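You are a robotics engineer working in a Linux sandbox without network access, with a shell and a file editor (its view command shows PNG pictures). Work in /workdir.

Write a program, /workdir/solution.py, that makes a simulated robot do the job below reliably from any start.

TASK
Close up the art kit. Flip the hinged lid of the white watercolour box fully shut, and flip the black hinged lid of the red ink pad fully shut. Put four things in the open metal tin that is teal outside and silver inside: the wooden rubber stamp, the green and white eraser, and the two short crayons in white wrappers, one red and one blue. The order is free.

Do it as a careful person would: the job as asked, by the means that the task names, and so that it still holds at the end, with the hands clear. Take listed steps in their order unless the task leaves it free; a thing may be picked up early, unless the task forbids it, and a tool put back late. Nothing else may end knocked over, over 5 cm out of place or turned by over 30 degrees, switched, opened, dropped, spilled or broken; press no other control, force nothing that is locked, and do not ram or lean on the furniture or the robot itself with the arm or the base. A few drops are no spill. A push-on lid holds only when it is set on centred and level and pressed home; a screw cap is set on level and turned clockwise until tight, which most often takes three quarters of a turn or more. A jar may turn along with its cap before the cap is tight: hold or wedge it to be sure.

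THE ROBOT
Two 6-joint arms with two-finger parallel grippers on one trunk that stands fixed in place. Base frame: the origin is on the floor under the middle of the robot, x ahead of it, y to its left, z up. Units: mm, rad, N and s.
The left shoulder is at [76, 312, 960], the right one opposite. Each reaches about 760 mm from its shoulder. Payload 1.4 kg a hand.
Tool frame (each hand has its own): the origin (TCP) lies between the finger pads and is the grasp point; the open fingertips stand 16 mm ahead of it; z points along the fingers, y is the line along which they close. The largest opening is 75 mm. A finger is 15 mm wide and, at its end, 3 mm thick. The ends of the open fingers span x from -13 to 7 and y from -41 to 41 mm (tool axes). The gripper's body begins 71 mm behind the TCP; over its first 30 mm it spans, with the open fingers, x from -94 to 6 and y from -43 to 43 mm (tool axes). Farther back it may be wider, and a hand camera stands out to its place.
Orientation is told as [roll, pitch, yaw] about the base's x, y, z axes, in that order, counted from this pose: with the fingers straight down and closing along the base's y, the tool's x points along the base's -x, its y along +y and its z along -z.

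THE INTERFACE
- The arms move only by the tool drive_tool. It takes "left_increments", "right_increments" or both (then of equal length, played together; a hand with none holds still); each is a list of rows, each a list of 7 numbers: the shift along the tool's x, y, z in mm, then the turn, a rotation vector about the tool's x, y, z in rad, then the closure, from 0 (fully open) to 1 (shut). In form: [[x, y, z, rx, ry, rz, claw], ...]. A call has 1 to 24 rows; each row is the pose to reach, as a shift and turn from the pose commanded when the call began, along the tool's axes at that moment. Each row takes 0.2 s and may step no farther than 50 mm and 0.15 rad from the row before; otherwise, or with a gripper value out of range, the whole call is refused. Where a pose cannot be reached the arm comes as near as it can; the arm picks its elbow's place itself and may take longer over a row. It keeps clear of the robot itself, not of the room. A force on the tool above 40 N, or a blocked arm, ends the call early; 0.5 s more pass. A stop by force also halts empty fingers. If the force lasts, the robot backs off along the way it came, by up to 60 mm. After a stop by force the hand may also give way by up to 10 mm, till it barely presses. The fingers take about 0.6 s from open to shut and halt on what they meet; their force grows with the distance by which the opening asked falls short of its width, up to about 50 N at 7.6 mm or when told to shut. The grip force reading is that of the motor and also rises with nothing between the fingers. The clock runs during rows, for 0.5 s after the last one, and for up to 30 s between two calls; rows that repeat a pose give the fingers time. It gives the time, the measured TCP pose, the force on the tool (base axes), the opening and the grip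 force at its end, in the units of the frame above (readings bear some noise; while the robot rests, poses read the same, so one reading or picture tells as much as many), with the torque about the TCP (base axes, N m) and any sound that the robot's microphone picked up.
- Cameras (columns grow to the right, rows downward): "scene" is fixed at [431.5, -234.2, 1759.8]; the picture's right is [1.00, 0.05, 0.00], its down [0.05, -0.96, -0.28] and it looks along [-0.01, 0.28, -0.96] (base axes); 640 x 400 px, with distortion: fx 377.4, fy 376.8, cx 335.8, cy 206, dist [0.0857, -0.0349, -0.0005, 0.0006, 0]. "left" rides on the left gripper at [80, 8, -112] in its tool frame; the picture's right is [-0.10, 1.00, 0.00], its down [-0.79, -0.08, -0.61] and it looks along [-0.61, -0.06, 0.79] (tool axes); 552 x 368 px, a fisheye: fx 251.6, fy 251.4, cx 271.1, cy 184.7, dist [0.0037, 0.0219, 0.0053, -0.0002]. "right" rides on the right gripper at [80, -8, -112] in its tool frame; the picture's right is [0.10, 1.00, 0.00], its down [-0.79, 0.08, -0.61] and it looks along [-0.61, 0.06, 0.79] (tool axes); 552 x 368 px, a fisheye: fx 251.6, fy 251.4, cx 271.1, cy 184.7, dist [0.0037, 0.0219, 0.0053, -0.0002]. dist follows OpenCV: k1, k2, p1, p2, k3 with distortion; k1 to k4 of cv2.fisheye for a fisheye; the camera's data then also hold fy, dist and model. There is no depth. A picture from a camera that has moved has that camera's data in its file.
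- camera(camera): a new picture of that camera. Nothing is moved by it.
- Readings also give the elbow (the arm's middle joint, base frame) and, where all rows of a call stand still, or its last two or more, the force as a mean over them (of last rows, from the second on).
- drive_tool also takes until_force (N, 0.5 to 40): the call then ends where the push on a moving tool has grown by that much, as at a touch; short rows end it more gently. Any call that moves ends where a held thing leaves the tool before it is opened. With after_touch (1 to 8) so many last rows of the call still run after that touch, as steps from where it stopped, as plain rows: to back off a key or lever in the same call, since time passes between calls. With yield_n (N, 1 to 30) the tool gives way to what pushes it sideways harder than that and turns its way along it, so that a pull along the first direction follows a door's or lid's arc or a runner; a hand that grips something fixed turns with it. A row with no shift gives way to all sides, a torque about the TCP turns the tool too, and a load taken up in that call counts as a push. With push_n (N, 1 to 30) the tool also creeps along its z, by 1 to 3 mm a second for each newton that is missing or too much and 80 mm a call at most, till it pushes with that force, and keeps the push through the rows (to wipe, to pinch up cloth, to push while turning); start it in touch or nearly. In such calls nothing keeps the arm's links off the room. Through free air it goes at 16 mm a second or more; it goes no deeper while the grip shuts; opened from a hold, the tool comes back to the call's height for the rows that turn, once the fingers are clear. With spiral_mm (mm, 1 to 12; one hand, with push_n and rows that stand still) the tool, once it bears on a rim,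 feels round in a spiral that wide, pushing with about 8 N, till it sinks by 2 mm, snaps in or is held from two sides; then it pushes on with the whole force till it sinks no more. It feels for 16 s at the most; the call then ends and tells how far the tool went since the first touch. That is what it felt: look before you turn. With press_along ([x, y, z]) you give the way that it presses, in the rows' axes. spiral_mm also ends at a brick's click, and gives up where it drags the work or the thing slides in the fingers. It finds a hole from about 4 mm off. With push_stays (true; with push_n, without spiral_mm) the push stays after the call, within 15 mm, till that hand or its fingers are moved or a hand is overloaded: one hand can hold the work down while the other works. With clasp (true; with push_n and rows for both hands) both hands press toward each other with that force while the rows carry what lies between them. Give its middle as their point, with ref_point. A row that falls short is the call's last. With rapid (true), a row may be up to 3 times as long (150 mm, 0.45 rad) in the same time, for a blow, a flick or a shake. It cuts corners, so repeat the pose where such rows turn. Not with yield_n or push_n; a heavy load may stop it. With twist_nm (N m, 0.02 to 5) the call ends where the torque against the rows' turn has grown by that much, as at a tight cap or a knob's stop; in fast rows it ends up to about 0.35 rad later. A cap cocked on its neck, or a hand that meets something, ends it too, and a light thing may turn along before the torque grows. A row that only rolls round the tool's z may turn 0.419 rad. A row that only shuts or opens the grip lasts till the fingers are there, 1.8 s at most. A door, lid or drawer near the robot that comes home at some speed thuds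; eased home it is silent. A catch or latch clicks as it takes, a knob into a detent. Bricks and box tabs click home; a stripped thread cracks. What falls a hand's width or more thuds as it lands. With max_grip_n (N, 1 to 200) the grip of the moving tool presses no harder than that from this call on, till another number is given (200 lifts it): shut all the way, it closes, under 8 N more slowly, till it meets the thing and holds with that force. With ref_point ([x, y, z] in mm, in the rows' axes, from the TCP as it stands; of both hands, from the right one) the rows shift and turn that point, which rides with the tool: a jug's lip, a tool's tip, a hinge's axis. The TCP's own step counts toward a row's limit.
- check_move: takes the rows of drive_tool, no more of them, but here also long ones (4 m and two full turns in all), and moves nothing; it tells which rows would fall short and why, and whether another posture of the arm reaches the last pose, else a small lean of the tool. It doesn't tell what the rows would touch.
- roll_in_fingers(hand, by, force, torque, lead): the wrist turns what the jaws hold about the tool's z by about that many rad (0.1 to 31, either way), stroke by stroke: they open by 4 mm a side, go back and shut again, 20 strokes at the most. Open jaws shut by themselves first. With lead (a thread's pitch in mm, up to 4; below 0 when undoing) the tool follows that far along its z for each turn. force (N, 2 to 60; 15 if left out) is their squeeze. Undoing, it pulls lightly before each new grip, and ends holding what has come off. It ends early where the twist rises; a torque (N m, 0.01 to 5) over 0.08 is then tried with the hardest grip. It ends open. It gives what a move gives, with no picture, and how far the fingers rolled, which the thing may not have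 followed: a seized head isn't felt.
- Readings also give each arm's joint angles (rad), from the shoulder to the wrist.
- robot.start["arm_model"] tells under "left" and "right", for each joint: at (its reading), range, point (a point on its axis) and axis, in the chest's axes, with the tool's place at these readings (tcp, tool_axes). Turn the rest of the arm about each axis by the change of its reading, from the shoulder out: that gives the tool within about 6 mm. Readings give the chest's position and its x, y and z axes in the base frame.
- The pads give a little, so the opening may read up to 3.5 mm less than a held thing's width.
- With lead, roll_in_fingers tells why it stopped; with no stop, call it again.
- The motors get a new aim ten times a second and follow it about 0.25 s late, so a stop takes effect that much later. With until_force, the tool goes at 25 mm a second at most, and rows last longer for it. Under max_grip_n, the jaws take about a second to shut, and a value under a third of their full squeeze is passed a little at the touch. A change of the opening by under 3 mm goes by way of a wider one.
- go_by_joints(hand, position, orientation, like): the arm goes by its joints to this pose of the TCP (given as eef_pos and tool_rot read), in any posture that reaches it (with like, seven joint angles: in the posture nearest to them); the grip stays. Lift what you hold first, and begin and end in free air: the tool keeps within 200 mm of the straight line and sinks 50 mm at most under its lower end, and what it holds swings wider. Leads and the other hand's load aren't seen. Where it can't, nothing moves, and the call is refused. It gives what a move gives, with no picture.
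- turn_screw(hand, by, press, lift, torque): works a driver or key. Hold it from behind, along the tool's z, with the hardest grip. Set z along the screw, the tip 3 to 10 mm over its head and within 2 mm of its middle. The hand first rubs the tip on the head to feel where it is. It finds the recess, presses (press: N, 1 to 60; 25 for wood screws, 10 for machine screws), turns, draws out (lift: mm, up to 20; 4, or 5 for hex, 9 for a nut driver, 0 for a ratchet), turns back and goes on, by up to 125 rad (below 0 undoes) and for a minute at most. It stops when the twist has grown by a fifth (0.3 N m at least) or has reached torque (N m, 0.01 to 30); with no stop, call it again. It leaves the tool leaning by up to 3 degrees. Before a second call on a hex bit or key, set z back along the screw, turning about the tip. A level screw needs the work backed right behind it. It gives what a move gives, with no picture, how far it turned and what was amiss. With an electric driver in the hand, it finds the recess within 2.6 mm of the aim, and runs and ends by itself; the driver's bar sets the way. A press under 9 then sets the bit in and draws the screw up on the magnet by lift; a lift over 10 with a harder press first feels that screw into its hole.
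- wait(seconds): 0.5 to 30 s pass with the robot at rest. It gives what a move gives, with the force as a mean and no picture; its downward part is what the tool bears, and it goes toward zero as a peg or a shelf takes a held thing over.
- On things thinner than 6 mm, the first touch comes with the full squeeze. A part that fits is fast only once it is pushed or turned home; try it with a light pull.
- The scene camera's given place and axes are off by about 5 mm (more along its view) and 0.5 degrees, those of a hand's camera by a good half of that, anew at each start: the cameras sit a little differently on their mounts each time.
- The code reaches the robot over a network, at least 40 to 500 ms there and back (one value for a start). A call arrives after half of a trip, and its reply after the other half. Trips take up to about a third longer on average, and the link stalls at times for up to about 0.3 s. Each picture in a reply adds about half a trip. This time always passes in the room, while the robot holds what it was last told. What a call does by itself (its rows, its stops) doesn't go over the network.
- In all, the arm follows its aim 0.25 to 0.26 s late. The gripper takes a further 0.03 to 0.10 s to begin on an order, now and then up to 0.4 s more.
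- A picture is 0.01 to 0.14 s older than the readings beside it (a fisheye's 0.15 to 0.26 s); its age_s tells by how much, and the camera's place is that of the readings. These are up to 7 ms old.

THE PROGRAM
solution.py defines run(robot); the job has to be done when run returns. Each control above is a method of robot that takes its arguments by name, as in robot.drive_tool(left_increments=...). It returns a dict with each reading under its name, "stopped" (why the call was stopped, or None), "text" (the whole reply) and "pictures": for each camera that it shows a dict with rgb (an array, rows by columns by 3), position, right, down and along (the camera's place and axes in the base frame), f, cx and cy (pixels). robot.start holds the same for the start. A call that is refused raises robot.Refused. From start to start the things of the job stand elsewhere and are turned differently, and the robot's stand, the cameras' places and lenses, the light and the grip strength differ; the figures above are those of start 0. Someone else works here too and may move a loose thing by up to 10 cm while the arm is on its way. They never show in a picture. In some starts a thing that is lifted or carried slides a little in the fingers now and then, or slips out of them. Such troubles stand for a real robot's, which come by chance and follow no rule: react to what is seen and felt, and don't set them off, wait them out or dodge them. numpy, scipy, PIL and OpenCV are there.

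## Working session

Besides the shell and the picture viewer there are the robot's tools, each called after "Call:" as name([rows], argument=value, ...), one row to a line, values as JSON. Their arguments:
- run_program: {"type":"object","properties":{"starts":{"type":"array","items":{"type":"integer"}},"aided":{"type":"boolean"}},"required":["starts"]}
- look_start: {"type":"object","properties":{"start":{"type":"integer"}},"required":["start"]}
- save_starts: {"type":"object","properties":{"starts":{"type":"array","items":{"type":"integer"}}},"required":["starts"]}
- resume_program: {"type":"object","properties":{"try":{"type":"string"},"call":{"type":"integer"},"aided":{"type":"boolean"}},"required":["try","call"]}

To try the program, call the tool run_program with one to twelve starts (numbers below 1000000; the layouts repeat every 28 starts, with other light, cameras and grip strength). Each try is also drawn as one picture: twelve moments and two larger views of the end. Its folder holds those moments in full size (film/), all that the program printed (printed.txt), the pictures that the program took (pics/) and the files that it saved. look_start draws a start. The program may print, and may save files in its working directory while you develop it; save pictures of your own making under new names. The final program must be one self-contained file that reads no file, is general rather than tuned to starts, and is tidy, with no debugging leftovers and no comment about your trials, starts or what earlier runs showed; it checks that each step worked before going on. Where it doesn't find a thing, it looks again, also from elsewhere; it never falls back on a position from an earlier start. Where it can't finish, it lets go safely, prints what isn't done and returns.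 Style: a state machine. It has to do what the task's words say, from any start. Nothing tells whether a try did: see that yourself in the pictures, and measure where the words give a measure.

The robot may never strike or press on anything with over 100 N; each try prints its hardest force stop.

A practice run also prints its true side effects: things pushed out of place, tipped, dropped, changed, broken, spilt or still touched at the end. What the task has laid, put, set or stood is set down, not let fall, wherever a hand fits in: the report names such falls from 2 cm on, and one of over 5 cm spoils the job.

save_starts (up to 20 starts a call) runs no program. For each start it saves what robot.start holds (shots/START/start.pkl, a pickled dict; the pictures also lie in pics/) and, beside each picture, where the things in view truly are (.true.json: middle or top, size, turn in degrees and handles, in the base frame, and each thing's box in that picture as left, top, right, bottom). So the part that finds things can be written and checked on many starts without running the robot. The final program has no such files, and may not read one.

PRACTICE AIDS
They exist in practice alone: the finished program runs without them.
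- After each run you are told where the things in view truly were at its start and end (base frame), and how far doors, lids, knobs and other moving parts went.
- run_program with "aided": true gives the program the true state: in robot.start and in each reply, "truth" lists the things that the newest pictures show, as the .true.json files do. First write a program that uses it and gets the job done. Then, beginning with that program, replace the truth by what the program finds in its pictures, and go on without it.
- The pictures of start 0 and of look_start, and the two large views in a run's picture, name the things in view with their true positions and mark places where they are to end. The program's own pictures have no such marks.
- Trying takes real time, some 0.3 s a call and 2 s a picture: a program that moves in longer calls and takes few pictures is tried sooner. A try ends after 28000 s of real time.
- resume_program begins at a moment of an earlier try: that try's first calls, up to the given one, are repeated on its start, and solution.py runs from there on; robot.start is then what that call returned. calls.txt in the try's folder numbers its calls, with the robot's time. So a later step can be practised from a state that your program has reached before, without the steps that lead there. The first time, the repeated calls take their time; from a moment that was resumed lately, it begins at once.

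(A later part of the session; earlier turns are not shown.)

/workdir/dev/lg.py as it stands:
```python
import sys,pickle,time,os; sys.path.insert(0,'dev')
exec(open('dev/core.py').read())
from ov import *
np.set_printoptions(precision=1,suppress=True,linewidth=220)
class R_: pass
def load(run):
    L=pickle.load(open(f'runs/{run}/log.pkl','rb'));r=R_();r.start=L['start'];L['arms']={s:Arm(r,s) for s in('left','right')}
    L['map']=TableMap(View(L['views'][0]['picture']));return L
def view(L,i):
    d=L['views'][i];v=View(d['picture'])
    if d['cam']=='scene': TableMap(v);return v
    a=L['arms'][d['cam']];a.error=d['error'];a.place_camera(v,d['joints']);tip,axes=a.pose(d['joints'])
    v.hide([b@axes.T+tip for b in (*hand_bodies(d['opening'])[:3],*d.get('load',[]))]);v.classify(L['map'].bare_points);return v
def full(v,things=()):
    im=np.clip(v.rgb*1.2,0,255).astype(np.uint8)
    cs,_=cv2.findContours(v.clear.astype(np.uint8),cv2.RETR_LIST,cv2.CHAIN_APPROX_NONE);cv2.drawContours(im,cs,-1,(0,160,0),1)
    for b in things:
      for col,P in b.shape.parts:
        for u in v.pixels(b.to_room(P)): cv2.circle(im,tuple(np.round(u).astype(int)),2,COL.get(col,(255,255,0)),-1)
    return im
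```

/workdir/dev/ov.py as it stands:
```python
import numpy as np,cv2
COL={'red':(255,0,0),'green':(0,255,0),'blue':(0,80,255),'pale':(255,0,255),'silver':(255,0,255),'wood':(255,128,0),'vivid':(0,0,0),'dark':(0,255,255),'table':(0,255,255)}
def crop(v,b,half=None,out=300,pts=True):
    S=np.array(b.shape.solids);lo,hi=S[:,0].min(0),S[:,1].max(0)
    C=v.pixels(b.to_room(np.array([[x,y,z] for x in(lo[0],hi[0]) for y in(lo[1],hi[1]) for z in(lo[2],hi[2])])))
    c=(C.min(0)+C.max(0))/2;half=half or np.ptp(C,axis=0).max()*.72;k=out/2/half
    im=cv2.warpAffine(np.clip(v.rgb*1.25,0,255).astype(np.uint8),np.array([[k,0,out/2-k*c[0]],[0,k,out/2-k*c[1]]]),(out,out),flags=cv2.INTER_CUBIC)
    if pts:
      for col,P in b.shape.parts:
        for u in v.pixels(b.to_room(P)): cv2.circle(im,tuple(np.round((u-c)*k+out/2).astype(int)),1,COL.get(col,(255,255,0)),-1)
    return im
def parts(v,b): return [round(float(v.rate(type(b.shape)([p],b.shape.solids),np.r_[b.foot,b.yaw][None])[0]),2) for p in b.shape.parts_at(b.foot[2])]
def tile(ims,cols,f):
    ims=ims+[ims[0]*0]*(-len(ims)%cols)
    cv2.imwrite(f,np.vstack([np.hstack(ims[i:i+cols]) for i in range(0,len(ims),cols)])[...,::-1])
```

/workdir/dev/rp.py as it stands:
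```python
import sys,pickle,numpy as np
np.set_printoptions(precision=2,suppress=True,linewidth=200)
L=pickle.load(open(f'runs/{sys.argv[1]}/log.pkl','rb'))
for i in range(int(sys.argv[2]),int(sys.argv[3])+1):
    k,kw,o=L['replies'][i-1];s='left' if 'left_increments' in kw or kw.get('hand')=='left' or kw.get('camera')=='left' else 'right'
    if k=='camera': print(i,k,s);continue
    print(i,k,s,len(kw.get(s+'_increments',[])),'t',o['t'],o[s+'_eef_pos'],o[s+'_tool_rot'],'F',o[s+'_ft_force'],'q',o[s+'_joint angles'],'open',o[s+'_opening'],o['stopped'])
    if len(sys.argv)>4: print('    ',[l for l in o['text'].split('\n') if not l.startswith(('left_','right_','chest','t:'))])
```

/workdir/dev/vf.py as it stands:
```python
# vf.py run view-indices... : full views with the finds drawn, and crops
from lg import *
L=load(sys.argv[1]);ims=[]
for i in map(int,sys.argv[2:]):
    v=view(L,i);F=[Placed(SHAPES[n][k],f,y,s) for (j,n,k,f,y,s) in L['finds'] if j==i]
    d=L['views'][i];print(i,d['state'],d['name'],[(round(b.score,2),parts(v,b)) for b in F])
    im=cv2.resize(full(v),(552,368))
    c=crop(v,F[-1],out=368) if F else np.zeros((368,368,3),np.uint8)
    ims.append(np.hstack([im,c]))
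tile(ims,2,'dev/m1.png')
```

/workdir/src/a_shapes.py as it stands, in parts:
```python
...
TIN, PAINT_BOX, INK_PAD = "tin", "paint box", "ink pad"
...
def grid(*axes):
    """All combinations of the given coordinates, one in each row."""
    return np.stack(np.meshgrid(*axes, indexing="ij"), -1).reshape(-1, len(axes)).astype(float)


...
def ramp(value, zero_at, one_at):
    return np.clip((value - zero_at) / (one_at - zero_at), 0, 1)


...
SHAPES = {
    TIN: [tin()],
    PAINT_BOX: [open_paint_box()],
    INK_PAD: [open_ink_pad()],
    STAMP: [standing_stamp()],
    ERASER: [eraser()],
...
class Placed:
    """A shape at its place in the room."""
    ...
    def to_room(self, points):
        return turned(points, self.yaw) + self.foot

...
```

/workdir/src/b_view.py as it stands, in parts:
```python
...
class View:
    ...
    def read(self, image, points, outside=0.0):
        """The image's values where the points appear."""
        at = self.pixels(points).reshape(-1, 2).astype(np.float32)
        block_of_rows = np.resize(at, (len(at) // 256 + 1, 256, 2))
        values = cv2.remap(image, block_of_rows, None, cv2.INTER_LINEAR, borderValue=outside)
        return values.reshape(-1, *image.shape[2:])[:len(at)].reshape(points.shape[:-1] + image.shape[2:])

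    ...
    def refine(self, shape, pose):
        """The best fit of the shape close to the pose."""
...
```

```bash
cd /workdir && export OMP_NUM_THREADS=1 OPENBLAS_NUM_THREADS=1 && grep -v '^\.\.\.' runs/010_start5/printed.txt | sed -n '/choose blue/,/choose red/p' | cut -c1-180 | head -90; python3 dev/rp.py 010_start5 47 53 t;  python3 dev/rp.py 010_start5 102 107 t
```

```text
[40] t=92 cpu=28 choose blue crayon 
[40] t=92 cpu=29 view_thing blue crayon 
  look#42 l tip [501.8 424.  866.9] moved [ 2.5 -0.   0.4] [-0.4 -0.5  0.1] servo [ 0.9 -0.9 -1.5] (398, 0.5, True) 
    v11 blue crayon/0 1.00 (best 1.00 stay 1.00) [499.3 468.3 750. ] 268 true-diff [4.3 5.3] 0 tilt 0
  look#44 l tip [499.6 467.4 807.5] moved [ 0.  -2.3 -0.1] [-0.2  0.1 -0.3] servo [0.2 1.2 0.2] (229, 0.6, True) 
    v12 blue crayon/0 1.00 (best 1.00 stay 1.00) [499.3 468.8 750. ] 268 true-diff [4.3 5.8] 0 tilt 0
[44] t=107 cpu=34 grip blue crayon [-20.    0.   88.3] [-0.2  0.   2.4] 36
  touch 3.1 short 8.1 xy [0.  1.9] F [1.2, 0.2, 6.3]
  fingers 0 -> 6.9 18.4 N z 755.6
[50] t=120 cpu=34 carry blue crayon open 6.9
    heard: thud
blue crayon: stopped in row 13 (left hand): the held thing left the tool; the commanded pose is now the measured one
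[51] t=123 cpu=34 recover blue crayon 
[51] t=123 cpu=34 survey blue crayon 
    v13 blue crayon/0 0.83 (best 0.83 stay 0.00) [520.3 317.7 750. ] 227 true-diff [6.3 3.7] 0 tilt 150
    v13 red crayon NOT FOUND 0.69
[55] t=128 cpu=39 choose blue crayon 
[55] t=128 cpu=40 view_thing blue crayon 
  look#57 l tip [493.3 289.8 869. ] moved [0.7 3.  0.6] [ 0.2 -0.   0.3] servo [ 0.6 -0.1  0.4] (372, 0.5, True) 
    v14 blue crayon/0 1.00 (best 1.00 stay 1.00) [521.6 319.7 750. ] 227 true-diff [7.6 5.7] 0 tilt 150
  look#59 l tip [514.5 309.2 807.2] moved [-0.4 -2.9 -1.3] [ 0.2  0.1 -0.3] servo [1.3 1.1 1.1] (200, 0.5, True) 
    v15 blue crayon/0 0.99 (best 0.99 stay 0.99) [522.3 320.1 750. ] 227 true-diff [8.3 6.1] 0 tilt 150
[59] t=141 cpu=44 grip blue crayon [-20.    0.   47.1] [11.8  0.   2.4] 36
  touch 2.0 short 7.0 xy [0.2 1.6] F [-2.3, -0.3, 5.3]
  fingers 0 -> 6.9 19.6 N z 754.2
[65] t=154 cpu=44 carry blue crayon open 6.9
  look#67 l tip [548.3 -14.3 868.1] moved [ 1.9  3.4 -1.8] [ 0.8 -0.1  0.3] servo [ 0.3 -0.9  2.3] (170, 0.5, True) 
    v16 tin/0 0.90 (best 0.90 stay 0.90) [593.1  20.5 750. ] 86 true-diff [6.1 4.5] -178 tilt 0
[67] t=158 cpu=46 set_down blue crayon open 6.9
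  touch 3.3 short 8.3 xy [ 2.7 -4.3] F [-4.5, 3.1, 2.5]
  fingers 22 -> 21.9 0.1 N z 761.0
[73] t=169 cpu=46 check_tin blue crayon 
  look#76 l tip [552.5 -19.8 870.4] moved [-2.1  1.3 -1.3] [ 0.3  0.2 -0.1] servo [ 1.8 -1.5  5.5] (106, 0.5, True) 
    v17 blue crayon/0 1.00 (best 1.00 stay 1.00) [553.1 -19.8 754. ] 152 true-diff [9.1 1.2] -0 tilt 162
[76] t=173 cpu=47 survey blue crayon 
    v18 red crayon/0 0.74 (best 0.74 stay 0.64) [ 458.  -256.7  750. ] 49 true-diff [6.  1.3] 2 tilt 0
[79] t=180 cpu=51 choose ink pad 
[79] t=180 cpu=52 view_box ink pad 
  look#81 r tip [ 572.2 -299.3  872.5] moved [1.  4.  2.4] [ 0.5 -0.1  0.1] servo [-0.   2.2  2.2] (391, 0.5, True) 
    v19 ink pad/0 0.99 (best 0.99 stay 0.83) [ 637.3 -302.8  750. ] 0 true-diff [7.3 3.2] 0 tilt 0 flipped 0.83
[81] t=189 cpu=54 flip_lid ink pad 
    heard: thud
  touch -4.3 short 6.7 xy [2.5 1. ] F [-1.3, -0.5, 2.9]
[88] t=205 cpu=54 check_lid ink pad 
  look#91 r tip [ 567.8 -302.3  865.1] moved [-0.3  0.2 -0.8] [-0.   0.1  0.1] servo [-1.1  0.6 -2.1] (389, 0.5, True) 
[91] t=208 cpu=55 survey ink pad 
    v21 red crayon NOT FOUND 0.71
[94] t=213 cpu=58 choose eraser 
[94] t=213 cpu=60 view_thing eraser 
  look#96 r tip [ 596.1 -170.7  869.1] moved [-0.7 -3.   1.1] [-0.1  0.4  0.1] servo [-1.6  3.  -0.1] (403, 0.5, True) 
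    v22 eraser/0 1.00 (best 1.00 stay 1.00) [ 633.3 -195.4  750. ] 124 true-diff [6.3 3.6] 0 tilt 0
  look#98 r tip [ 632.6 -189.9  812.5] moved [-0.4  3.8  0.7] [-0.1  0.1  0.2] servo [-0.9  1.6  0.6] (263, 0.6, True) 
    v23 eraser/0 1.00 (best 1.00 stay 1.00) [ 632.9 -194.4  750. ] 125 true-diff [5.9 4.6] 1 tilt 0
[98] t=226 cpu=63 grip eraser [-20.    8.  -55.4] [-0.4 -0.9  6.3] 50
  touch -4.7 short 6.3 xy [-4.8  0.8] F [-3.0, -0.5, 5.1]
  fingers 0 -> 21.9 19.6 N z 750.1
eraser: stopped in row 6 (right hand): the held thing left the tool; the commanded pose is now the measured one
[105] t=240 cpu=63 recover eraser 
[105] t=240 cpu=63 survey eraser 
    v24 eraser/0 0.92 (best 0.92 stay 0.00) [ 568.8 -149.3  750. ] 276 true-diff [5.8 2.7] 0 tilt 180
    v24 red crayon NOT FOUND 0.70
[109] t=246 cpu=66 choose eraser 
[109] t=246 cpu=67 view_thing eraser 
  look#112 r tip [ 568.9 -215.3  870.3] moved [1.1 0.2 1. ] [ 0.1 -0.5 -0.6] servo [1.  0.2 0.1] (233, 0.5, True) 
    v25 eraser/0 1.00 (best 1.00 stay 1.00) [ 568.5 -149.5  750. ] 277 true-diff [5.5 2.5] 1 tilt 180
  look#114 r tip [ 568.9 -147.4  807.8] moved [ 0.1  0.5 -0.8] [ 0.2  0.1 -0.1] servo [0.5 0.1 0.1] (138, 0.7, True) 
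    v26 eraser/0 1.00 (best 1.00 stay 1.00) [ 568.3 -149.1  750. ] 277 true-diff [5.3 2.9] 1 tilt 180
[114] t=264 cpu=72 grip eraser [-30.    0.   96.9] [-1.4  0.   3.5] 50
  touch -3.6 short 7.4 xy [1.  0.8] F [0.5, 0.0, 3.9]
  fingers 0 -> 21.3 19.4 N z 749.1
[121] t=277 cpu=72 carry eraser open 21.3
  look#123 r tip [580.3  16.4 867.9] moved [ 2.2 -5.7 -2.1] [-1.   0.3  0.3] servo [0.2 1.  2.2] (140, 0.3, True) 
    v27 tin/0 0.81 (best 0.81 stay 0.81) [595.4  19.2 750. ] 84 true-diff [8.4 3.2] -180 tilt 0
[123] t=282 cpu=73 set_down eraser open 21.3
  touch -3.8 short 7.2 xy [0.2 2.1] F [-2.1, -1.5, 2.2]
  fingers 36 -> 36.3 0.0 N z 762.2
[130] t=294 cpu=73 check_tin eraser 
  look#133 r tip [572.5  19.1 869.3] moved [-0.1 -0.1 -0.9] [-0.1  0.1 -0.2] servo [0.9 2.  4.3] (121, 0.4, True) 
    v28 eraser/0 1.00 (best 1.00 stay 1.00) [580.1  24.3 754. ] 195 true-diff [5.1 2.3] -2 tilt 180
[133] t=298 cpu=74 survey eraser 
    v29 red crayon NOT FOUND 0.69
[136] t=305 cpu=77 search red crayon 
  look#138 r tip [554.3 -27.1 865.4] moved [-0.   0.9 -0. ] [-0.7 -0.2 -0.2] servo [-0.5 -1.1 -1.7] (85, 0.4, True) 
    v30 red crayon NOT FOUND 0.65
  look#140 r tip [618.4 -28.4 865.7] moved [-1.5  1.4  1. ] [0.4 0.  0.5] servo [-1.  -1.5 -1.4] (228, 0.4, True) 
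    v31 red crayon NOT FOUND 0.67
  look#142 r tip [421.2 -31.7 897.7] moved [ 1.5 -0.1  0.3] [ 0.4 -0.1 -0.2] servo [-0.4 -1.6 -0.6] (288, 0.5, True) 
    v32 red crayon NOT FOUND 0.69
  look#144 r tip [ 422.1 -227.3  899.1] moved [ 0.7  1.7 -0.5] [ 0.1 -0.1  0.3] servo [1.3 1.  1.6] (690, 0.5, True) 
    v33 red crayon/0 1.00 (best 1.00 stay 0.45) [ 458.2 -255.3  750. ] 47 true-diff [6.2 2.7] 0 tilt 0
47 drive_tool left 4 t 113.3 [494.7, 468.9, 768.5] [-0.029, -0.377, 1.576] F [1.2, 0.2, 6.3] q [-0.333, 0.866, 0.0, 1.436, 0.684, 1.916, 1.21] open 36.0 None
     ["left joints allow a turn about the tool's z of: [3.316, -0.698]"]
48 drive_tool left 2 t 116.0 [496.3, 469.6, 768.6] [-0.037, -0.381, 1.578] F [2.7, 1.0, 5.5] q [-0.333, 0.866, 0.0, 1.436, 0.675, 1.916, 1.21] open 6.9 None
     ["left joints allow a turn about the tool's z of: [3.316, -0.698]"]
49 drive_tool left 4 t 117.5 [494.5, 469.1, 790.3] [-0.028, -0.377, 1.58] F [-1.1, -1.0, -2.3] q [-0.333, 0.826, 0.0, 1.412, 0.749, 1.916, 1.213] open 6.9 None
     ["left joints allow a turn about the tool's z of: [3.316, -0.698]"]
50 drive_tool left 7 t 119.5 [493.6, 468.5, 879.2] [-0.025, -0.375, 1.578] F [0.4, 0.2, -2.3] q [-0.333, 0.719, 0.0, 1.234, 1.038, 1.916, 1.215] open 6.9 None
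     ["left joints allow a turn about the tool's z of: [3.316, -0.698]"]
51 drive_tool left 20 t 122.9 [521.0, 235.4, 878.1] [-0.037, -0.33, 0.396] F [5.8, -1.0, 0.4] q [0.141, 0.661, 0.0, 1.342, 0.834, 1.707, 0.511] open 0.0 stopped in row 13 (left hand): the held thing left the tool; the commanded pose is now the measured one
     ["left joints allow a turn about the tool's z of: [2.618, -1.571]", 'heard: thud', 'stopped in row 13 (left hand): the held thing left the tool; the commanded pose is now the measured one']
52 drive_tool left 2 t 124.0 [520.3, 236.3, 881.9] [-0.033, -0.328, 0.398] F [2.4, -0.9, -0.8] q [0.141, 0.658, 0.0, 1.332, 0.852, 1.709, 0.511] open 0.0 None
     ["left joints allow a turn about the tool's z of: [2.618, -1.571]"]
53 drive_tool left 13 t 127.3 [184.2, 482.2, 999.5] [0.016, -0.209, 0.904] F [0.7, 0.6, -1.5] q [-0.958, -0.22, 0.0, 1.927, 1.223, 1.574, -0.054] open 0.0 None
     ["left joints allow a turn about the tool's z of: [2.094, -2.269]"]
102 drive_tool right 2 t 233.2 [621.2, -192.4, 774.1] [0.194, -0.325, -1.059] F [-3.0, -0.5, 5.1] q [0.188, 1.215, 0.0, 0.749, 0.885, 1.808, 1.18] open 50.4 None
     ["right joints allow a turn about the tool's z of: [0.873, -0.349]"]
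103 drive_tool right 2 t 235.7 [625.5, -191.7, 773.0] [0.213, -0.332, -1.065] F [6.8, 1.8, 3.2] q [0.188, 1.215, 0.0, 0.759, 0.855, 1.81, 1.18] open 21.9 None
     ["right joints allow a turn about the tool's z of: [0.873, -0.349]"]
104 drive_tool right 5 t 237.4 [623.1, -192.9, 797.4] [0.199, -0.326, -1.06] F [-0.2, 0.4, -2.8] q [0.188, 1.196, 0.0, 0.696, 0.951, 1.808, 1.178] open 21.9 None
     ["right joints allow a turn about the tool's z of: [0.873, -0.349]"]
105 drive_tool right 6 t 240.2 [621.0, -191.3, 890.6] [0.278, -0.352, -1.073] F [-7.6, -2.0, -2.5] q [0.19, 1.026, 0.0, 0.675, 1.059, 1.806, 1.169] open 0.0 stopped in row 6 (right hand): the held thing left the tool; the commanded pose is now the measured one
     ["right joints allow a turn about the tool's z of: [0.873, -0.349]", 'stopped in row 6 (right hand): the held thing left the tool; the commanded pose is now the measured one']
106 drive_tool right 2 t 241.3 [621.2, -191.7, 886.5] [0.279, -0.353, -1.075] F [4.1, 1.2, 0.5] q [0.19, 1.021, 0.0, 0.702, 1.037, 1.806, 1.169] open 0.0 None
     ["right joints allow a turn about the tool's z of: [0.873, -0.349]"]
107 drive_tool right 16 t 245.2 [188.0, -485.8, 1002.9] [0.019, -0.218, -0.906] F [-0.4, 0.1, -2.2] q [-0.979, -0.204, 0.0, 1.902, 1.227, 1.536, -0.072] open 0.0 None
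     ["right joints allow a turn about the tool's z of: [2.269, -2.094]"]
```

View /workdir/runs/010_start5/film.png

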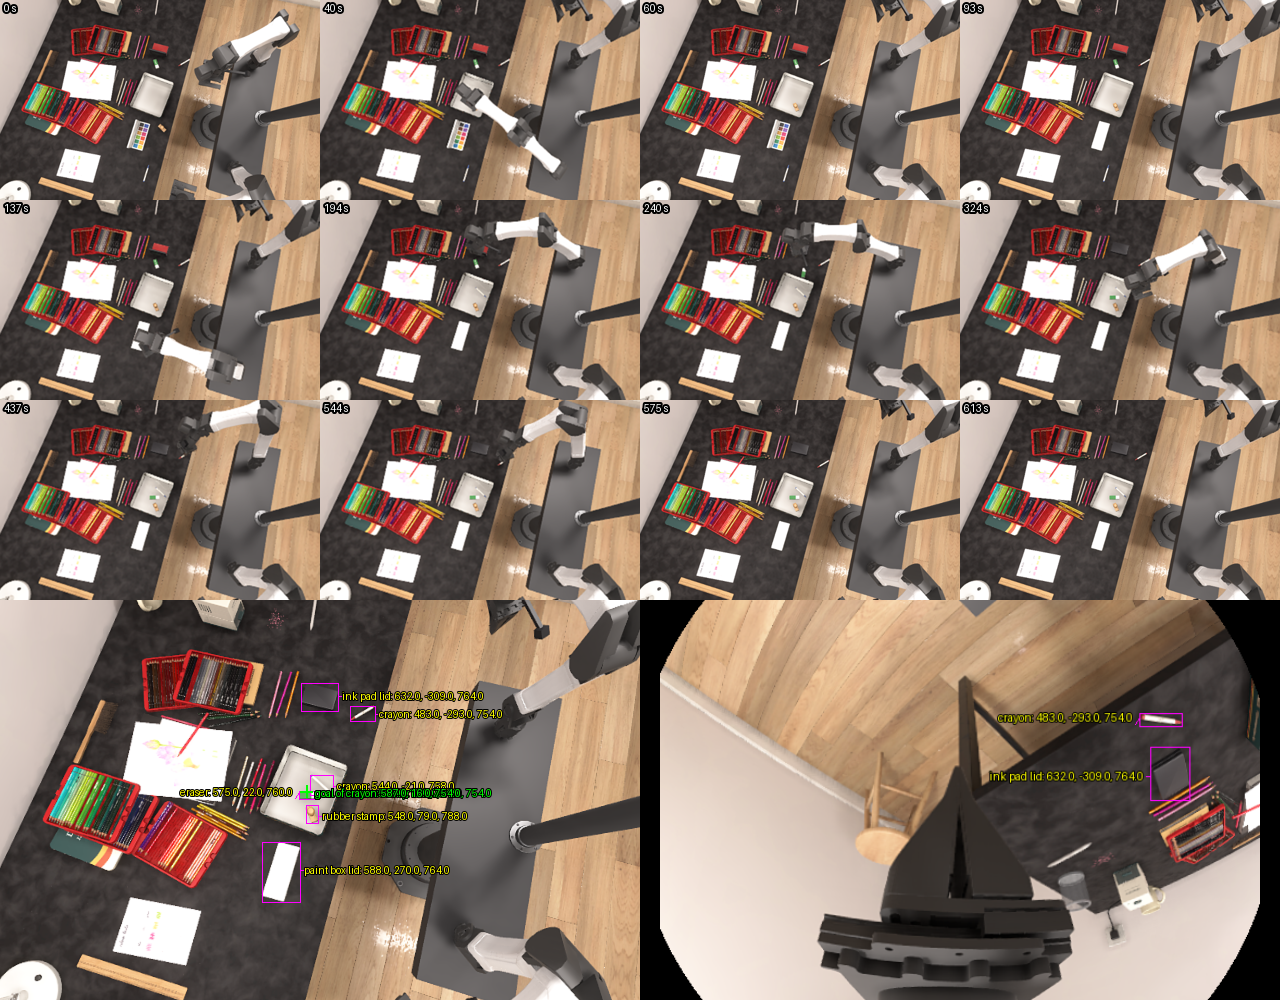

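```bash
cd /workdir && export OMP_NUM_THREADS=1 OPENBLAS_NUM_THREADS=1 && grep -n 'tin/0' runs/010_start5/printed.txt | tail -5 | cut -c1-150; python3 dev/vf.py 010_start5 22 23 25 26 28 36
```

```text
113:    v27 tin/0 0.81 (best 0.81 stay 0.81) [595.4  19.2 750. ] 84 true-diff [8.4 3.2] -180 tilt 0
142:    v36 tin/0 0.85 (best 0.85 stay 0.73) [594.6 -13.1 750. ] 184 true-diff [  7.6 -29.1] -80 tilt 0
159:    v40 tin/0 0.85 (best 0.85 stay 0.75) [595.  -13.1 750. ] 4 true-diff [  8.  -29.1] 100 tilt 0
176:    v44 tin/0 0.84 (best 0.84 stay 0.73) [610.4 -15.4 750. ] 277 true-diff [ 23.4 -31.4] 13 tilt 0
193:    v48 tin/0 0.85 (best 0.85 stay 0.73) [594.8 -13.  750. ] 6 true-diff [  7.8 -29. ] 102 tilt 0
22 view_thing eraser [(np.float64(1.0), [1.0, 1.0, 1.0, 1.0])]
23 view_thing eraser [(np.float64(1.0), [1.0, 1.0, 1.0, 1.0])]
25 view_thing eraser [(np.float64(1.0), [1.0, 1.0, 1.0, 1.0])]
26 view_thing eraser [(np.float64(1.0), [1.0, 1.0, 1.0, 1.0])]
28 check_tin eraser [(np.float64(1.0), [1.0, 1.0, 1.0])]
36 carry red crayon [(np.float64(0.85), [0.99, 0.92, 0.99, 0.93, 0.8, 0.52])]
```

View /workdir/dev/m1.png

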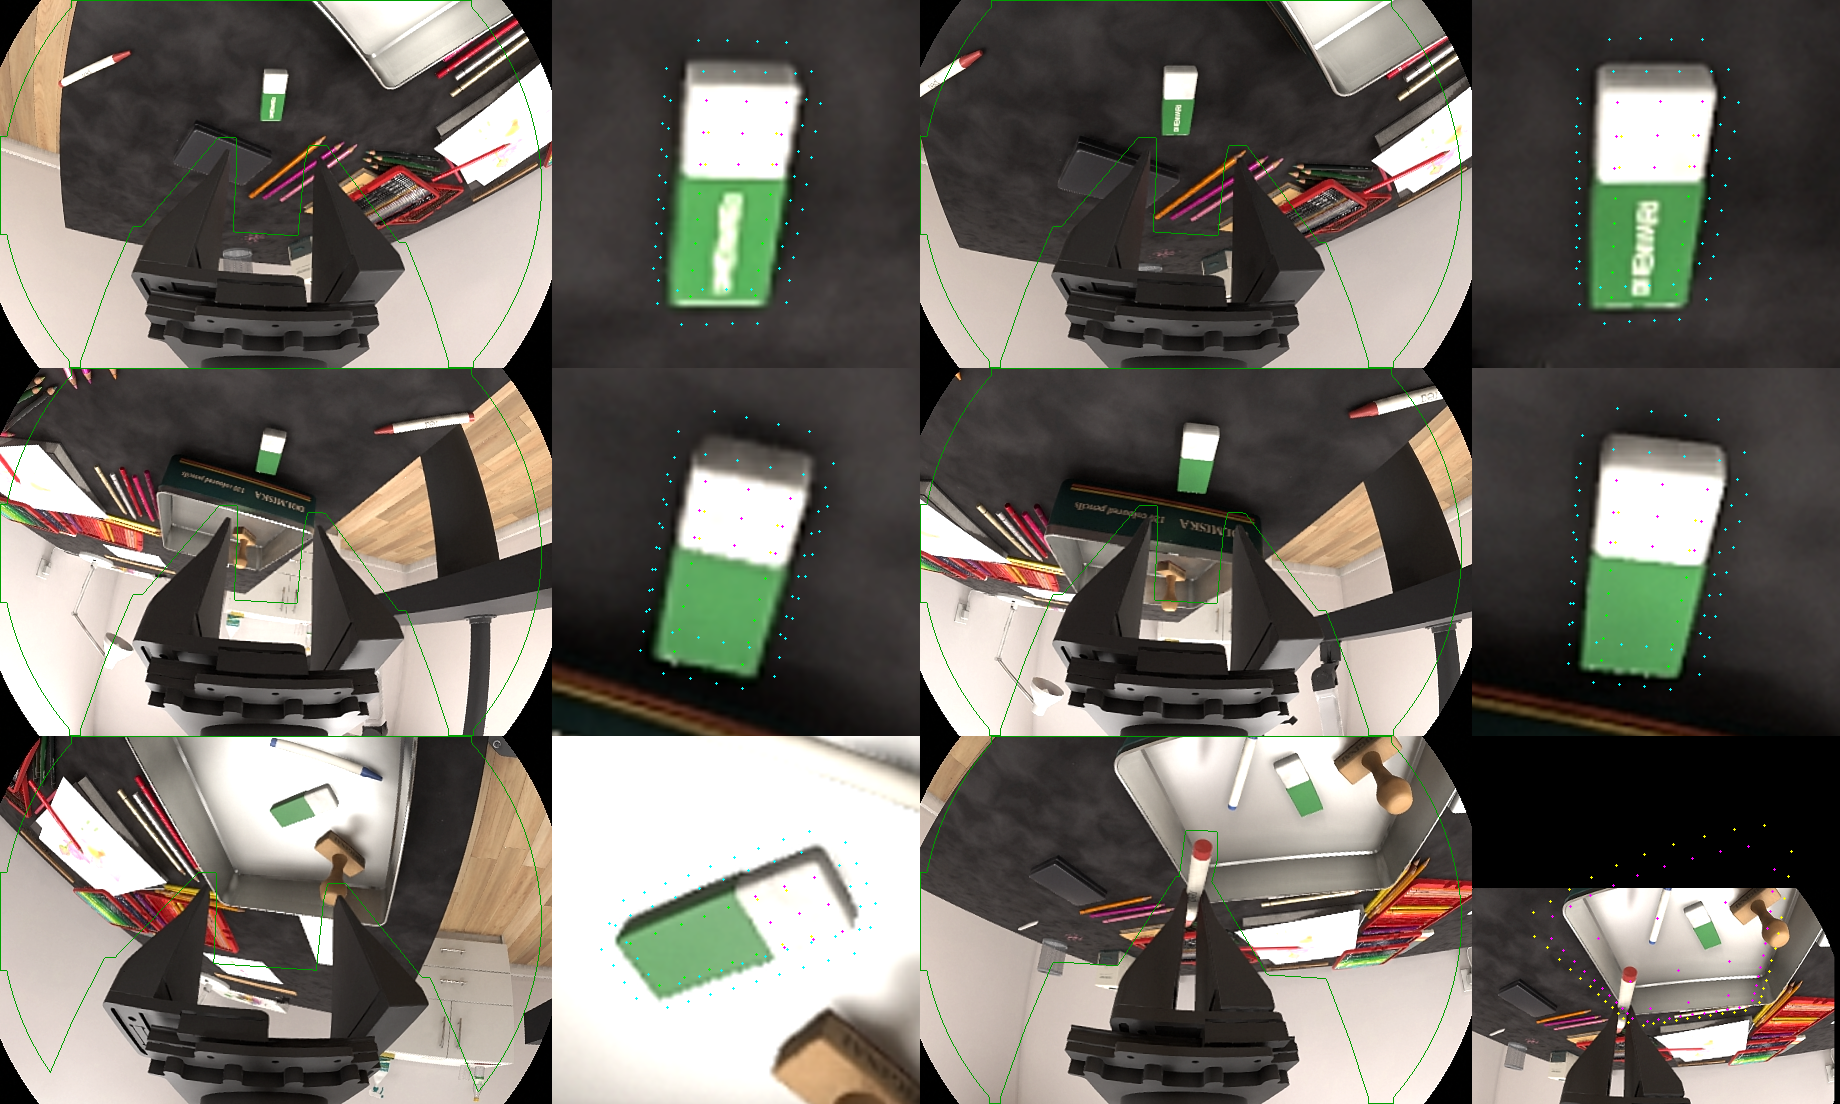

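```bash
cd /workdir && export OMP_NUM_THREADS=1 OPENBLAS_NUM_THREADS=1 && grep -v '^\.\.\.' runs/010_start5/printed.txt | tail -17 | cut -c1-170; python3 dev/rp.py 010_start5 250 260; cat > dev/v5.py <<'E'
from lg import *
import glob
def rim(step=8):
    xs=np.arange(-96,97,step);ys=np.arange(-80,81,step)
    return [grid(xs,[-98],56),grid(xs,[98],56),grid([-115],ys,56),grid([115],ys,56)]
def test(v,edge,t):
    out=[]
    for P in rim():
        n=np.sign(P[0])*np.array([np.ptp(P[:,0])==0,np.ptp(P[:,1])==0,0])
        Q=t.to_room(P[None]+np.arange(-8,9,1.)[:,None,None]*n)
        w=v.read(v.clear,Q);e=v.read(edge,Q)
        out.append(((e*w).sum(1)/(w.sum(1)+1e-6)).max() if w[8].sum()>=7 else np.nan)
    return np.array(out)
np.set_printoptions(precision=2)
R=[]
for run in sorted(os.path.basename(r) for r in glob.glob('runs/01*')+glob.glob('runs/009*')):
    L=load(run);V=L['views']
    for i,d in enumerate(V):
        if d['state']!='carry': continue
        f=[x for x in L['finds'] if x[1]==TIN and x[0]<i and V[x[0]]['cam']=='scene'][-1]
        t=Placed(SHAPES[TIN][0],f[3],f[4]);v=view(L,i)
        k=np.ones((5,5));hi,lo=cv2.dilate(v.grey,k),cv2.erode(v.grey,k)
        edge=(ramp(hi/(lo+0.1),1.4,2.0)*ramp(hi,1.3,1.8)).astype(np.float32)
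        a=test(v,edge,t)
        sh=[np.nanmin(test(v,edge,Placed(t.shape,t.foot+r*np.array([np.cos(q),np.sin(q),0]),t.yaw))) for r in(25,45,80) for q in np.arange(8)*np.pi/4+.3]
        print(run,i,a,'shifted pass>.7:',(np.array(sh).reshape(3,8)>.7).sum(1),'rate %.2f'%v.refine(t.shape,np.r_[t.foot,t.yaw]).score,parts(v,t))
E
python3 dev/v5.py 2>&1 | grep -v -i 'warn\|sh=\['
```

```text
  fingers 36 -> 35.7 0.0 N z 749.0
[245] t=567 cpu=139 survey red crayon 
[249] t=575 cpu=143 choose red crayon 
[249] t=575 cpu=146 view_thing red crayon 
  look#252 r tip [ 420.5 -290.1  869.7] moved [-1.   4.   1.9] [ 0.1  0.3 -0.3] servo [ 3.   1.2 -0.2] (280, 0.6, True) 
    v50 red crayon/0 0.99 (best 0.99 stay 0.99) [ 463.4 -242.1  750. ] 47 true-diff [7.4 4.9] 0 tilt 0
  look#254 r tip [ 464.7 -242.9  808.7] moved [ 0.2 -1.7  0. ] [-0.1  0.  -0.1] servo [0.4 0.1 0.2] (146, 0.6, True) 
    v51 red crayon/0 1.00 (best 1.00 stay 1.00) [ 464.4 -241.8  750. ] 47 true-diff [8.4 5.2] -0 tilt 0
[254] t=593 cpu=153 grip red crayon [-30.   0.  47.] [1.  0.  3.5] 36
  touch -4.1 short 6.9 xy [0.3 0.6] F [-3.1, -0.9, 8.4]
  fingers 0 -> 0.0 14.1 N z 749.1
red crayon: the fingers shut to 0 mm
[259] t=605 cpu=153 recover red crayon 
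[259] t=605 cpu=153 survey red crayon 
    v52 red crayon/0 0.85 (best 0.85 stay 0.00) [ 487.5 -292.1  750. ] 46 true-diff [4.5 0.9] -1 tilt 29
[263] t=613 cpu=157 finish red crayon 
Not done: the red crayon is not in the tin.
250 drive_tool right 20 t 586.7 [407.2, -301.9, 889.1] [-0.004, -0.56, 0.835] F [-1.4, 0.8, 1.3] q [-0.126, 0.141, 0.0, 2.068, 0.583, 1.122, -0.88] open 35.7 None
251 drive_tool right 1 t 587.5 [407.1, -301.2, 889.5] [-0.002, -0.56, 0.836] F [-2.8, -0.5, -0.1] q [-0.124, 0.143, 0.0, 2.068, 0.583, 1.122, -0.88] open 35.7 None
252 camera right
253 drive_tool right 8 t 593.4 [449.6, -251.7, 829.3] [0.002, -0.566, 0.805] F [-1.0, -1.3, 1.8] q [0.03, 0.377, 0.0, 2.046, 0.295, 1.185, -0.691] open 35.7 None
254 camera right
255 drive_tool right 2 t 598.0 [449.3, -250.2, 815.3] [0.005, -0.564, 0.803] F [-0.4, -0.7, 1.7] q [0.035, 0.41, 0.0, 2.065, 0.244, 1.187, -0.688] open 35.7 None
256 drive_tool right 4 t 599.5 [448.7, -248.9, 787.0] [0.003, -0.564, 0.804] F [-0.7, 0.3, 2.1] q [0.038, 0.48, 0.0, 2.101, 0.134, 1.189, -0.684] open 35.7 None
257 drive_tool right 4 t 601.0 [449.0, -249.0, 770.5] [0.002, -0.565, 0.805] F [-2.3, -1.0, 4.6] q [0.038, 0.525, 0.0, 2.115, 0.073, 1.189, -0.684] open 35.7 None
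258 drive_tool right 3 t 602.2 [449.0, -249.2, 770.1] [0.002, -0.565, 0.803] F [-3.1, -0.9, 8.4] q [0.037, 0.527, 0.0, 2.115, 0.072, 1.189, -0.682] open 35.7 None
259 drive_tool right 2 t 604.9 [451.0, -249.3, 770.4] [0.002, -0.571, 0.803] F [-3.3, -0.8, 7.5] q [0.037, 0.531, 0.0, 2.112, 0.066, 1.187, -0.681] open 0.0 None
260 drive_tool right 6 t 606.8 [453.2, -250.2, 888.0] [0.001, -0.565, 0.803] F [-0.4, 0.5, -3.2] q [0.035, 0.279, 0.0, 1.915, 0.518, 1.189, -0.684] open 0.0 None
Traceback (most recent call last):
  File "/workdir/dev/v5.py", line 20, in <module>
    f=[x for x in L['finds'] if x[1]==TIN and x[0]<i and V[x[0]]['cam']=='scene'][-1]
      ~~~~~~~~~~~~~~~~~~~~~~~~~~~~~~~~~~~~~~~~~~~~~~~~~~~~~~~~~~~~~~~~~~~~~~~~~~~^^^^
IndexError: list index out of range
```

```bash
cd /workdir && export OMP_NUM_THREADS=1 OPENBLAS_NUM_THREADS=1 && python3 - <<'E'
import pickle
L=pickle.load(open('runs/010_start5/log.pkl','rb'))
for i in list(range(240,263)):
    k,kw,o=L['replies'][i-1]
    print(i,k,o.get('t'),[(t.get('centre'),t.get('yaw'),t.get('tilt')) for t in o.get('truth') or [] if t['name']=='crayon' and t.get('centre',[0,0])[1]<-100])
E
sed -i "s/if x\[1\]==TIN and x\[0\]<i and V\[x\[0\]\]\['cam'\]=='scene'\]/if x[1]==TIN and x[0]<i and V[x[0]]['state']!='carry']/" dev/v5.py; python3 dev/v5.py 2>&1 | grep -v -i 'warn\|sh=\['
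```

```text
240 drive_tool 560.2 [([453.0, -248.0, 770.0], 47.0, 1)]
241 drive_tool 561.7 [([454.0, -247.0, 754.0], 47.0, 1)]
242 drive_tool 562.9 [([457.0, -247.0, 754.0], 47.0, 2)]
243 drive_tool 564.0 [([456.0, -247.0, 754.0], 47.0, 1)]
244 drive_tool 565.3 [([456.0, -247.0, 754.0], 47.0, 0)]
245 drive_tool 567.0 [([456.0, -247.0, 754.0], 47.0, 0)]
246 drive_tool 568.7 [([456.0, -247.0, 754.0], 47.0, 0)]
247 drive_tool 573.4 [([456.0, -247.0, 754.0], 47.0, 0)]
248 drive_tool 574.6 [([456.0, -247.0, 754.0], 47.0, 0)]
249 camera None [([456.0, -247.0, 754.0], 47.0, 0)]
250 drive_tool 586.7 [([456.0, -247.0, 754.0], 47.0, 0)]
251 drive_tool 587.5 [([456.0, -247.0, 754.0], 47.0, 0)]
252 camera None [([456.0, -247.0, 754.0], 47.0, 0)]
253 drive_tool 593.4 [([456.0, -247.0, 754.0], 47.0, 0)]
254 camera None [([456.0, -247.0, 754.0], 47.0, 0)]
255 drive_tool 598.0 [([483.0, -293.0, 754.0], 47.0, 29)]
256 drive_tool 599.5 [([483.0, -293.0, 754.0], 47.0, 29)]
257 drive_tool 601.0 [([483.0, -293.0, 754.0], 47.0, 29)]
258 drive_tool 602.2 [([483.0, -293.0, 754.0], 47.0, 29)]
259 drive_tool 604.9 [([483.0, -293.0, 754.0], 47.0, 29)]
260 drive_tool 606.8 [([483.0, -293.0, 754.0], 47.0, 29)]
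261 drive_tool 611.5 [([483.0, -293.0, 754.0], 47.0, 29)]
262 drive_tool 612.8 [([483.0, -293.0, 754.0], 47.0, 29)]
009_start0 5 [ nan 0.45 1.   1.  ] shifted pass>.7: [0 0 0] rate 0.93 [0.93, 1.0, 0.94, 0.94, 0.8, 0.9]
009_start0 13 [0.99 0.4  1.   1.  ] shifted pass>.7: [0 0 0] rate 0.89 [0.86, 0.94, 0.88, 0.71, 0.99, 0.82]
009_start0 21 [1. 1. 1. 1.] shifted pass>.7: [0 0 0] rate 0.86 [0.66, 0.96, 0.88, 0.89, 0.95, 0.66]
009_start0 26 [1.   0.43 1.   0.9 ] shifted pass>.7: [0 0 0] rate 0.81 [0.62, 0.74, 0.94, 0.83, 0.85, 0.76]
009_start3 5 [1.   1.   0.98 1.  ] shifted pass>.7: [0 0 0] rate 0.93 [0.9, 0.88, 1.0, 1.0, 0.89, 0.89]
010_start15 5 [ nan 0.99 1.   1.  ] shifted pass>.7: [0 0 0] rate 0.93 [0.93, 1.0, 0.94, 1.0, 0.8, 0.88]
010_start15 15 [0.97 0.99 1.   1.  ] shifted pass>.7: [0 0 0] rate 0.94 [0.9, 0.94, 0.96, 0.92, 0.97, 0.8]
010_start15 23 [1.   1.    nan 0.99] shifted pass>.7: [0 0 0] rate 0.87 [0.58, 0.06, 0.63, 0.97, 0.77, 0.69]
010_start15 30 [1. 1. 1. 1.] shifted pass>.7: [0 0 0] rate 0.79 [0.55, 0.73, 1.0, 0.67, 0.53, 0.72]
010_start15 34 [1. 1. 1. 1.] shifted pass>.7: [0 0 0] rate 0.84 [0.55, 0.86, 0.99, 1.0, 0.47, 0.72]
010_start3 5 [1.   1.   0.94 1.  ] shifted pass>.7: [0 0 0] rate 0.93 [0.9, 0.88, 1.0, 1.0, 0.89, 0.89]
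010_start3 13 [1.   1.   0.96 0.99] shifted pass>.7: [0 0 0] rate 0.92 [0.74, 1.0, 0.94, 0.95, 0.85, 0.8]
010_start3 21 [1.   1.   0.61 1.  ] shifted pass>.7: [0 0 0] rate 0.84 [0.7, 0.96, 0.53, 0.95, 0.94, 0.66]
010_start3 26 [1.   1.    nan 0.93] shifted pass>.7: [0 0 0] rate 0.79 [0.93, 0.96, 0.35, 0.97, 0.95, 0.75]
010_start5 5 [ nan 1.   0.93 1.  ] shifted pass>.7: [0 0 0] rate 0.82 [0.61, 1.0, 0.85, 1.0, 0.4, 0.69]
010_start5 16 [1. 1. 1. 1.] shifted pass>.7: [0 0 0] rate 0.90 [0.96, 0.98, 0.97, 0.94, 0.65, 0.79]
010_start5 27 [1. 1. 1. 1.] shifted pass>.7: [0 0 0] rate 0.80 [0.58, 0.7, 0.96, 0.96, 0.75, 0.49]
010_start5 36 [ 1. nan  1.  1.] shifted pass>.7: [0 0 0] rate 0.73 [0.73, 0.94, 0.96, 0.39, 0.69, 0.72]
010_start5 40 [ 1. nan  1.  1.] shifted pass>.7: [0 0 0] rate 0.75 [0.72, 0.94, 0.96, 0.39, 0.67, 0.74]
010_start5 44 [ 1. nan  1.  1.] shifted pass>.7: [0 0 0] rate 0.73 [0.72, 0.94, 0.96, 0.39, 0.65, 0.68]
010_start5 48 [ 1. nan  1.  1.] shifted pass>.7: [0 0 0] rate 0.73 [0.72, 0.94, 0.96, 0.39, 0.62, 0.73]
010_start7 5 [1.   1.   0.29 1.  ] shifted pass>.7: [0 0 0] rate 0.92 [0.9, 0.91, 0.92, 1.0, 0.85, 0.86]
010_start7 13 [1.    nan 0.79 0.96] shifted pass>.7: [0 0 0] rate 0.84 [0.91, 0.88, 0.91, 0.35, 0.97, 0.78]
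010_start7 21 [1.   1.   0.63 1.  ] shifted pass>.7: [0 0 0] rate 0.88 [0.64, 0.98, 0.84, 0.89, 1.0, 0.86]
010_start7 26 [1. 1. 1. 1.] shifted pass>.7: [0 0 0] rate 0.82 [0.5, 0.88, 0.86, 0.98, 0.9, 0.66]
```

```bash
cd /workdir && export OMP_NUM_THREADS=1 OPENBLAS_NUM_THREADS=1 && python3 - <<'E'
s=open('dev/v5.py').read()
i=s.index("        k=np.ones((5,5))")
s=s[:i]+'''        k=np.ones((5,5));g=v.rgb.min(2)*v.grey.sum()/v.rgb.mean(2).sum();hi,lo=cv2.dilate(g,k),cv2.erode(g,k)
        o=[]
        for a0,a1 in((1.3,1.7),(1.2,1.5)):
            edge=(ramp(hi/(lo+0.1),a0,a1)*ramp(hi,1.3,1.8)).astype(np.float32)
            a=test(v,edge,t)
            S=[test(v,edge,Placed(t.shape,t.foot+r*np.array([np.cos(q),np.sin(q),0]),t.yaw)) for r in(25,45,80) for q in np.arange(12)*np.pi/6+.1]
            o.append(f"{a} min>.6:{(np.nanmin(S,1).reshape(3,12)>.6).sum(1)} mean>.85:{(np.nanmean(S,1).reshape(3,12)>.85).sum(1)}")
        print(run,i,*o)
'''
open('dev/v5.py','w').write(s)
E
python3 dev/v5.py 2>&1 | grep -v -i 'warn\|append'
```

```text
009_start0 5 [ nan 0.62 1.   1.  ] min>.6:[0 0 0] mean>.85:[0 0 0] [ nan 0.82 1.   1.  ] min>.6:[0 0 0] mean>.85:[0 0 0]
009_start0 13 [1.   0.72 1.   1.  ] min>.6:[0 0 0] mean>.85:[0 0 0] [1.   0.87 1.   1.  ] min>.6:[0 0 0] mean>.85:[0 0 0]
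009_start0 21 [1. 1. 1. 1.] min>.6:[0 1 0] mean>.85:[0 0 0] [1. 1. 1. 1.] min>.6:[0 1 0] mean>.85:[0 1 0]
009_start0 26 [1.   0.84 1.   1.  ] min>.6:[0 0 0] mean>.85:[0 0 0] [1.   0.97 1.   1.  ] min>.6:[0 0 0] mean>.85:[0 0 0]
009_start3 5 [1. 1. 1. 1.] min>.6:[0 0 1] mean>.85:[0 0 1] [1. 1. 1. 1.] min>.6:[0 0 1] mean>.85:[0 0 1]
010_start15 5 [nan  1.  1.  1.] min>.6:[0 1 0] mean>.85:[0 0 0] [nan  1.  1.  1.] min>.6:[0 1 0] mean>.85:[0 0 0]
010_start15 15 [0.98 1.   1.   1.  ] min>.6:[0 1 0] mean>.85:[0 0 0] [0.99 1.   1.   1.  ] min>.6:[0 1 0] mean>.85:[0 0 0]
010_start15 23 [ 1.  1. nan  1.] min>.6:[0 0 0] mean>.85:[0 0 0] [ 1.  1. nan  1.] min>.6:[0 0 0] mean>.85:[0 0 0]
010_start15 30 [1. 1. 1. 1.] min>.6:[0 0 1] mean>.85:[1 0 1] [1. 1. 1. 1.] min>.6:[0 0 1] mean>.85:[1 0 1]
010_start15 34 [1. 1. 1. 1.] min>.6:[0 0 1] mean>.85:[0 0 0] [1. 1. 1. 1.] min>.6:[0 0 1] mean>.85:[0 0 0]
010_start3 5 [1.   1.   0.99 1.  ] min>.6:[0 0 1] mean>.85:[0 0 1] [1. 1. 1. 1.] min>.6:[0 0 1] mean>.85:[0 0 1]
010_start3 13 [1.   1.   0.99 1.  ] min>.6:[0 0 0] mean>.85:[0 0 0] [1. 1. 1. 1.] min>.6:[0 0 0] mean>.85:[0 0 0]
010_start3 21 [1.   1.   0.85 1.  ] min>.6:[0 0 0] mean>.85:[0 0 0] [1.   1.   0.96 1.  ] min>.6:[0 1 0] mean>.85:[0 1 0]
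010_start3 26 [ 1.  1. nan  1.] min>.6:[0 0 0] mean>.85:[0 0 0] [ 1.  1. nan  1.] min>.6:[0 0 0] mean>.85:[0 0 0]
010_start5 5 [ nan 1.   0.99 1.  ] min>.6:[0 0 0] mean>.85:[0 0 0] [ nan 1.   0.99 1.  ] min>.6:[0 0 0] mean>.85:[0 0 0]
010_start5 16 [1. 1. 1. 1.] min>.6:[0 0 0] mean>.85:[0 0 0] [1. 1. 1. 1.] min>.6:[0 0 0] mean>.85:[0 0 0]
010_start5 27 [1. 1. 1. 1.] min>.6:[0 0 0] mean>.85:[0 0 0] [1. 1. 1. 1.] min>.6:[0 0 0] mean>.85:[0 0 0]
010_start5 36 [ 1. nan  1.  1.] min>.6:[0 0 0] mean>.85:[0 0 0] [ 1. nan  1.  1.] min>.6:[0 0 0] mean>.85:[0 0 0]
010_start5 40 [ 1. nan  1.  1.] min>.6:[0 0 0] mean>.85:[0 0 0] [ 1. nan  1.  1.] min>.6:[0 0 0] mean>.85:[0 0 0]
010_start5 44 [ 1. nan  1.  1.] min>.6:[0 0 0] mean>.85:[0 0 0] [ 1. nan  1.  1.] min>.6:[0 0 0] mean>.85:[0 0 0]
010_start5 48 [ 1. nan  1.  1.] min>.6:[0 0 0] mean>.85:[0 0 0] [ 1. nan  1.  1.] min>.6:[0 0 0] mean>.85:[0 0 0]
010_start7 5 [1.  1.  0.5 1. ] min>.6:[0 0 0] mean>.85:[0 0 0] [1.   1.   0.71 1.  ] min>.6:[0 0 0] mean>.85:[0 0 0]
010_start7 13 [1.    nan 0.87 0.98] min>.6:[0 1 0] mean>.85:[0 0 0] [1.    nan 0.95 0.99] min>.6:[1 1 0] mean>.85:[0 1 0]
010_start7 21 [1.   1.   0.85 1.  ] min>.6:[0 0 0] mean>.85:[0 0 0] [1.   1.   0.96 1.  ] min>.6:[0 0 0] mean>.85:[0 0 0]
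010_start7 26 [1. 1. 1. 1.] min>.6:[0 0 0] mean>.85:[0 0 0] [1. 1. 1. 1.] min>.6:[0 0 0] mean>.85:[0 0 0]
```

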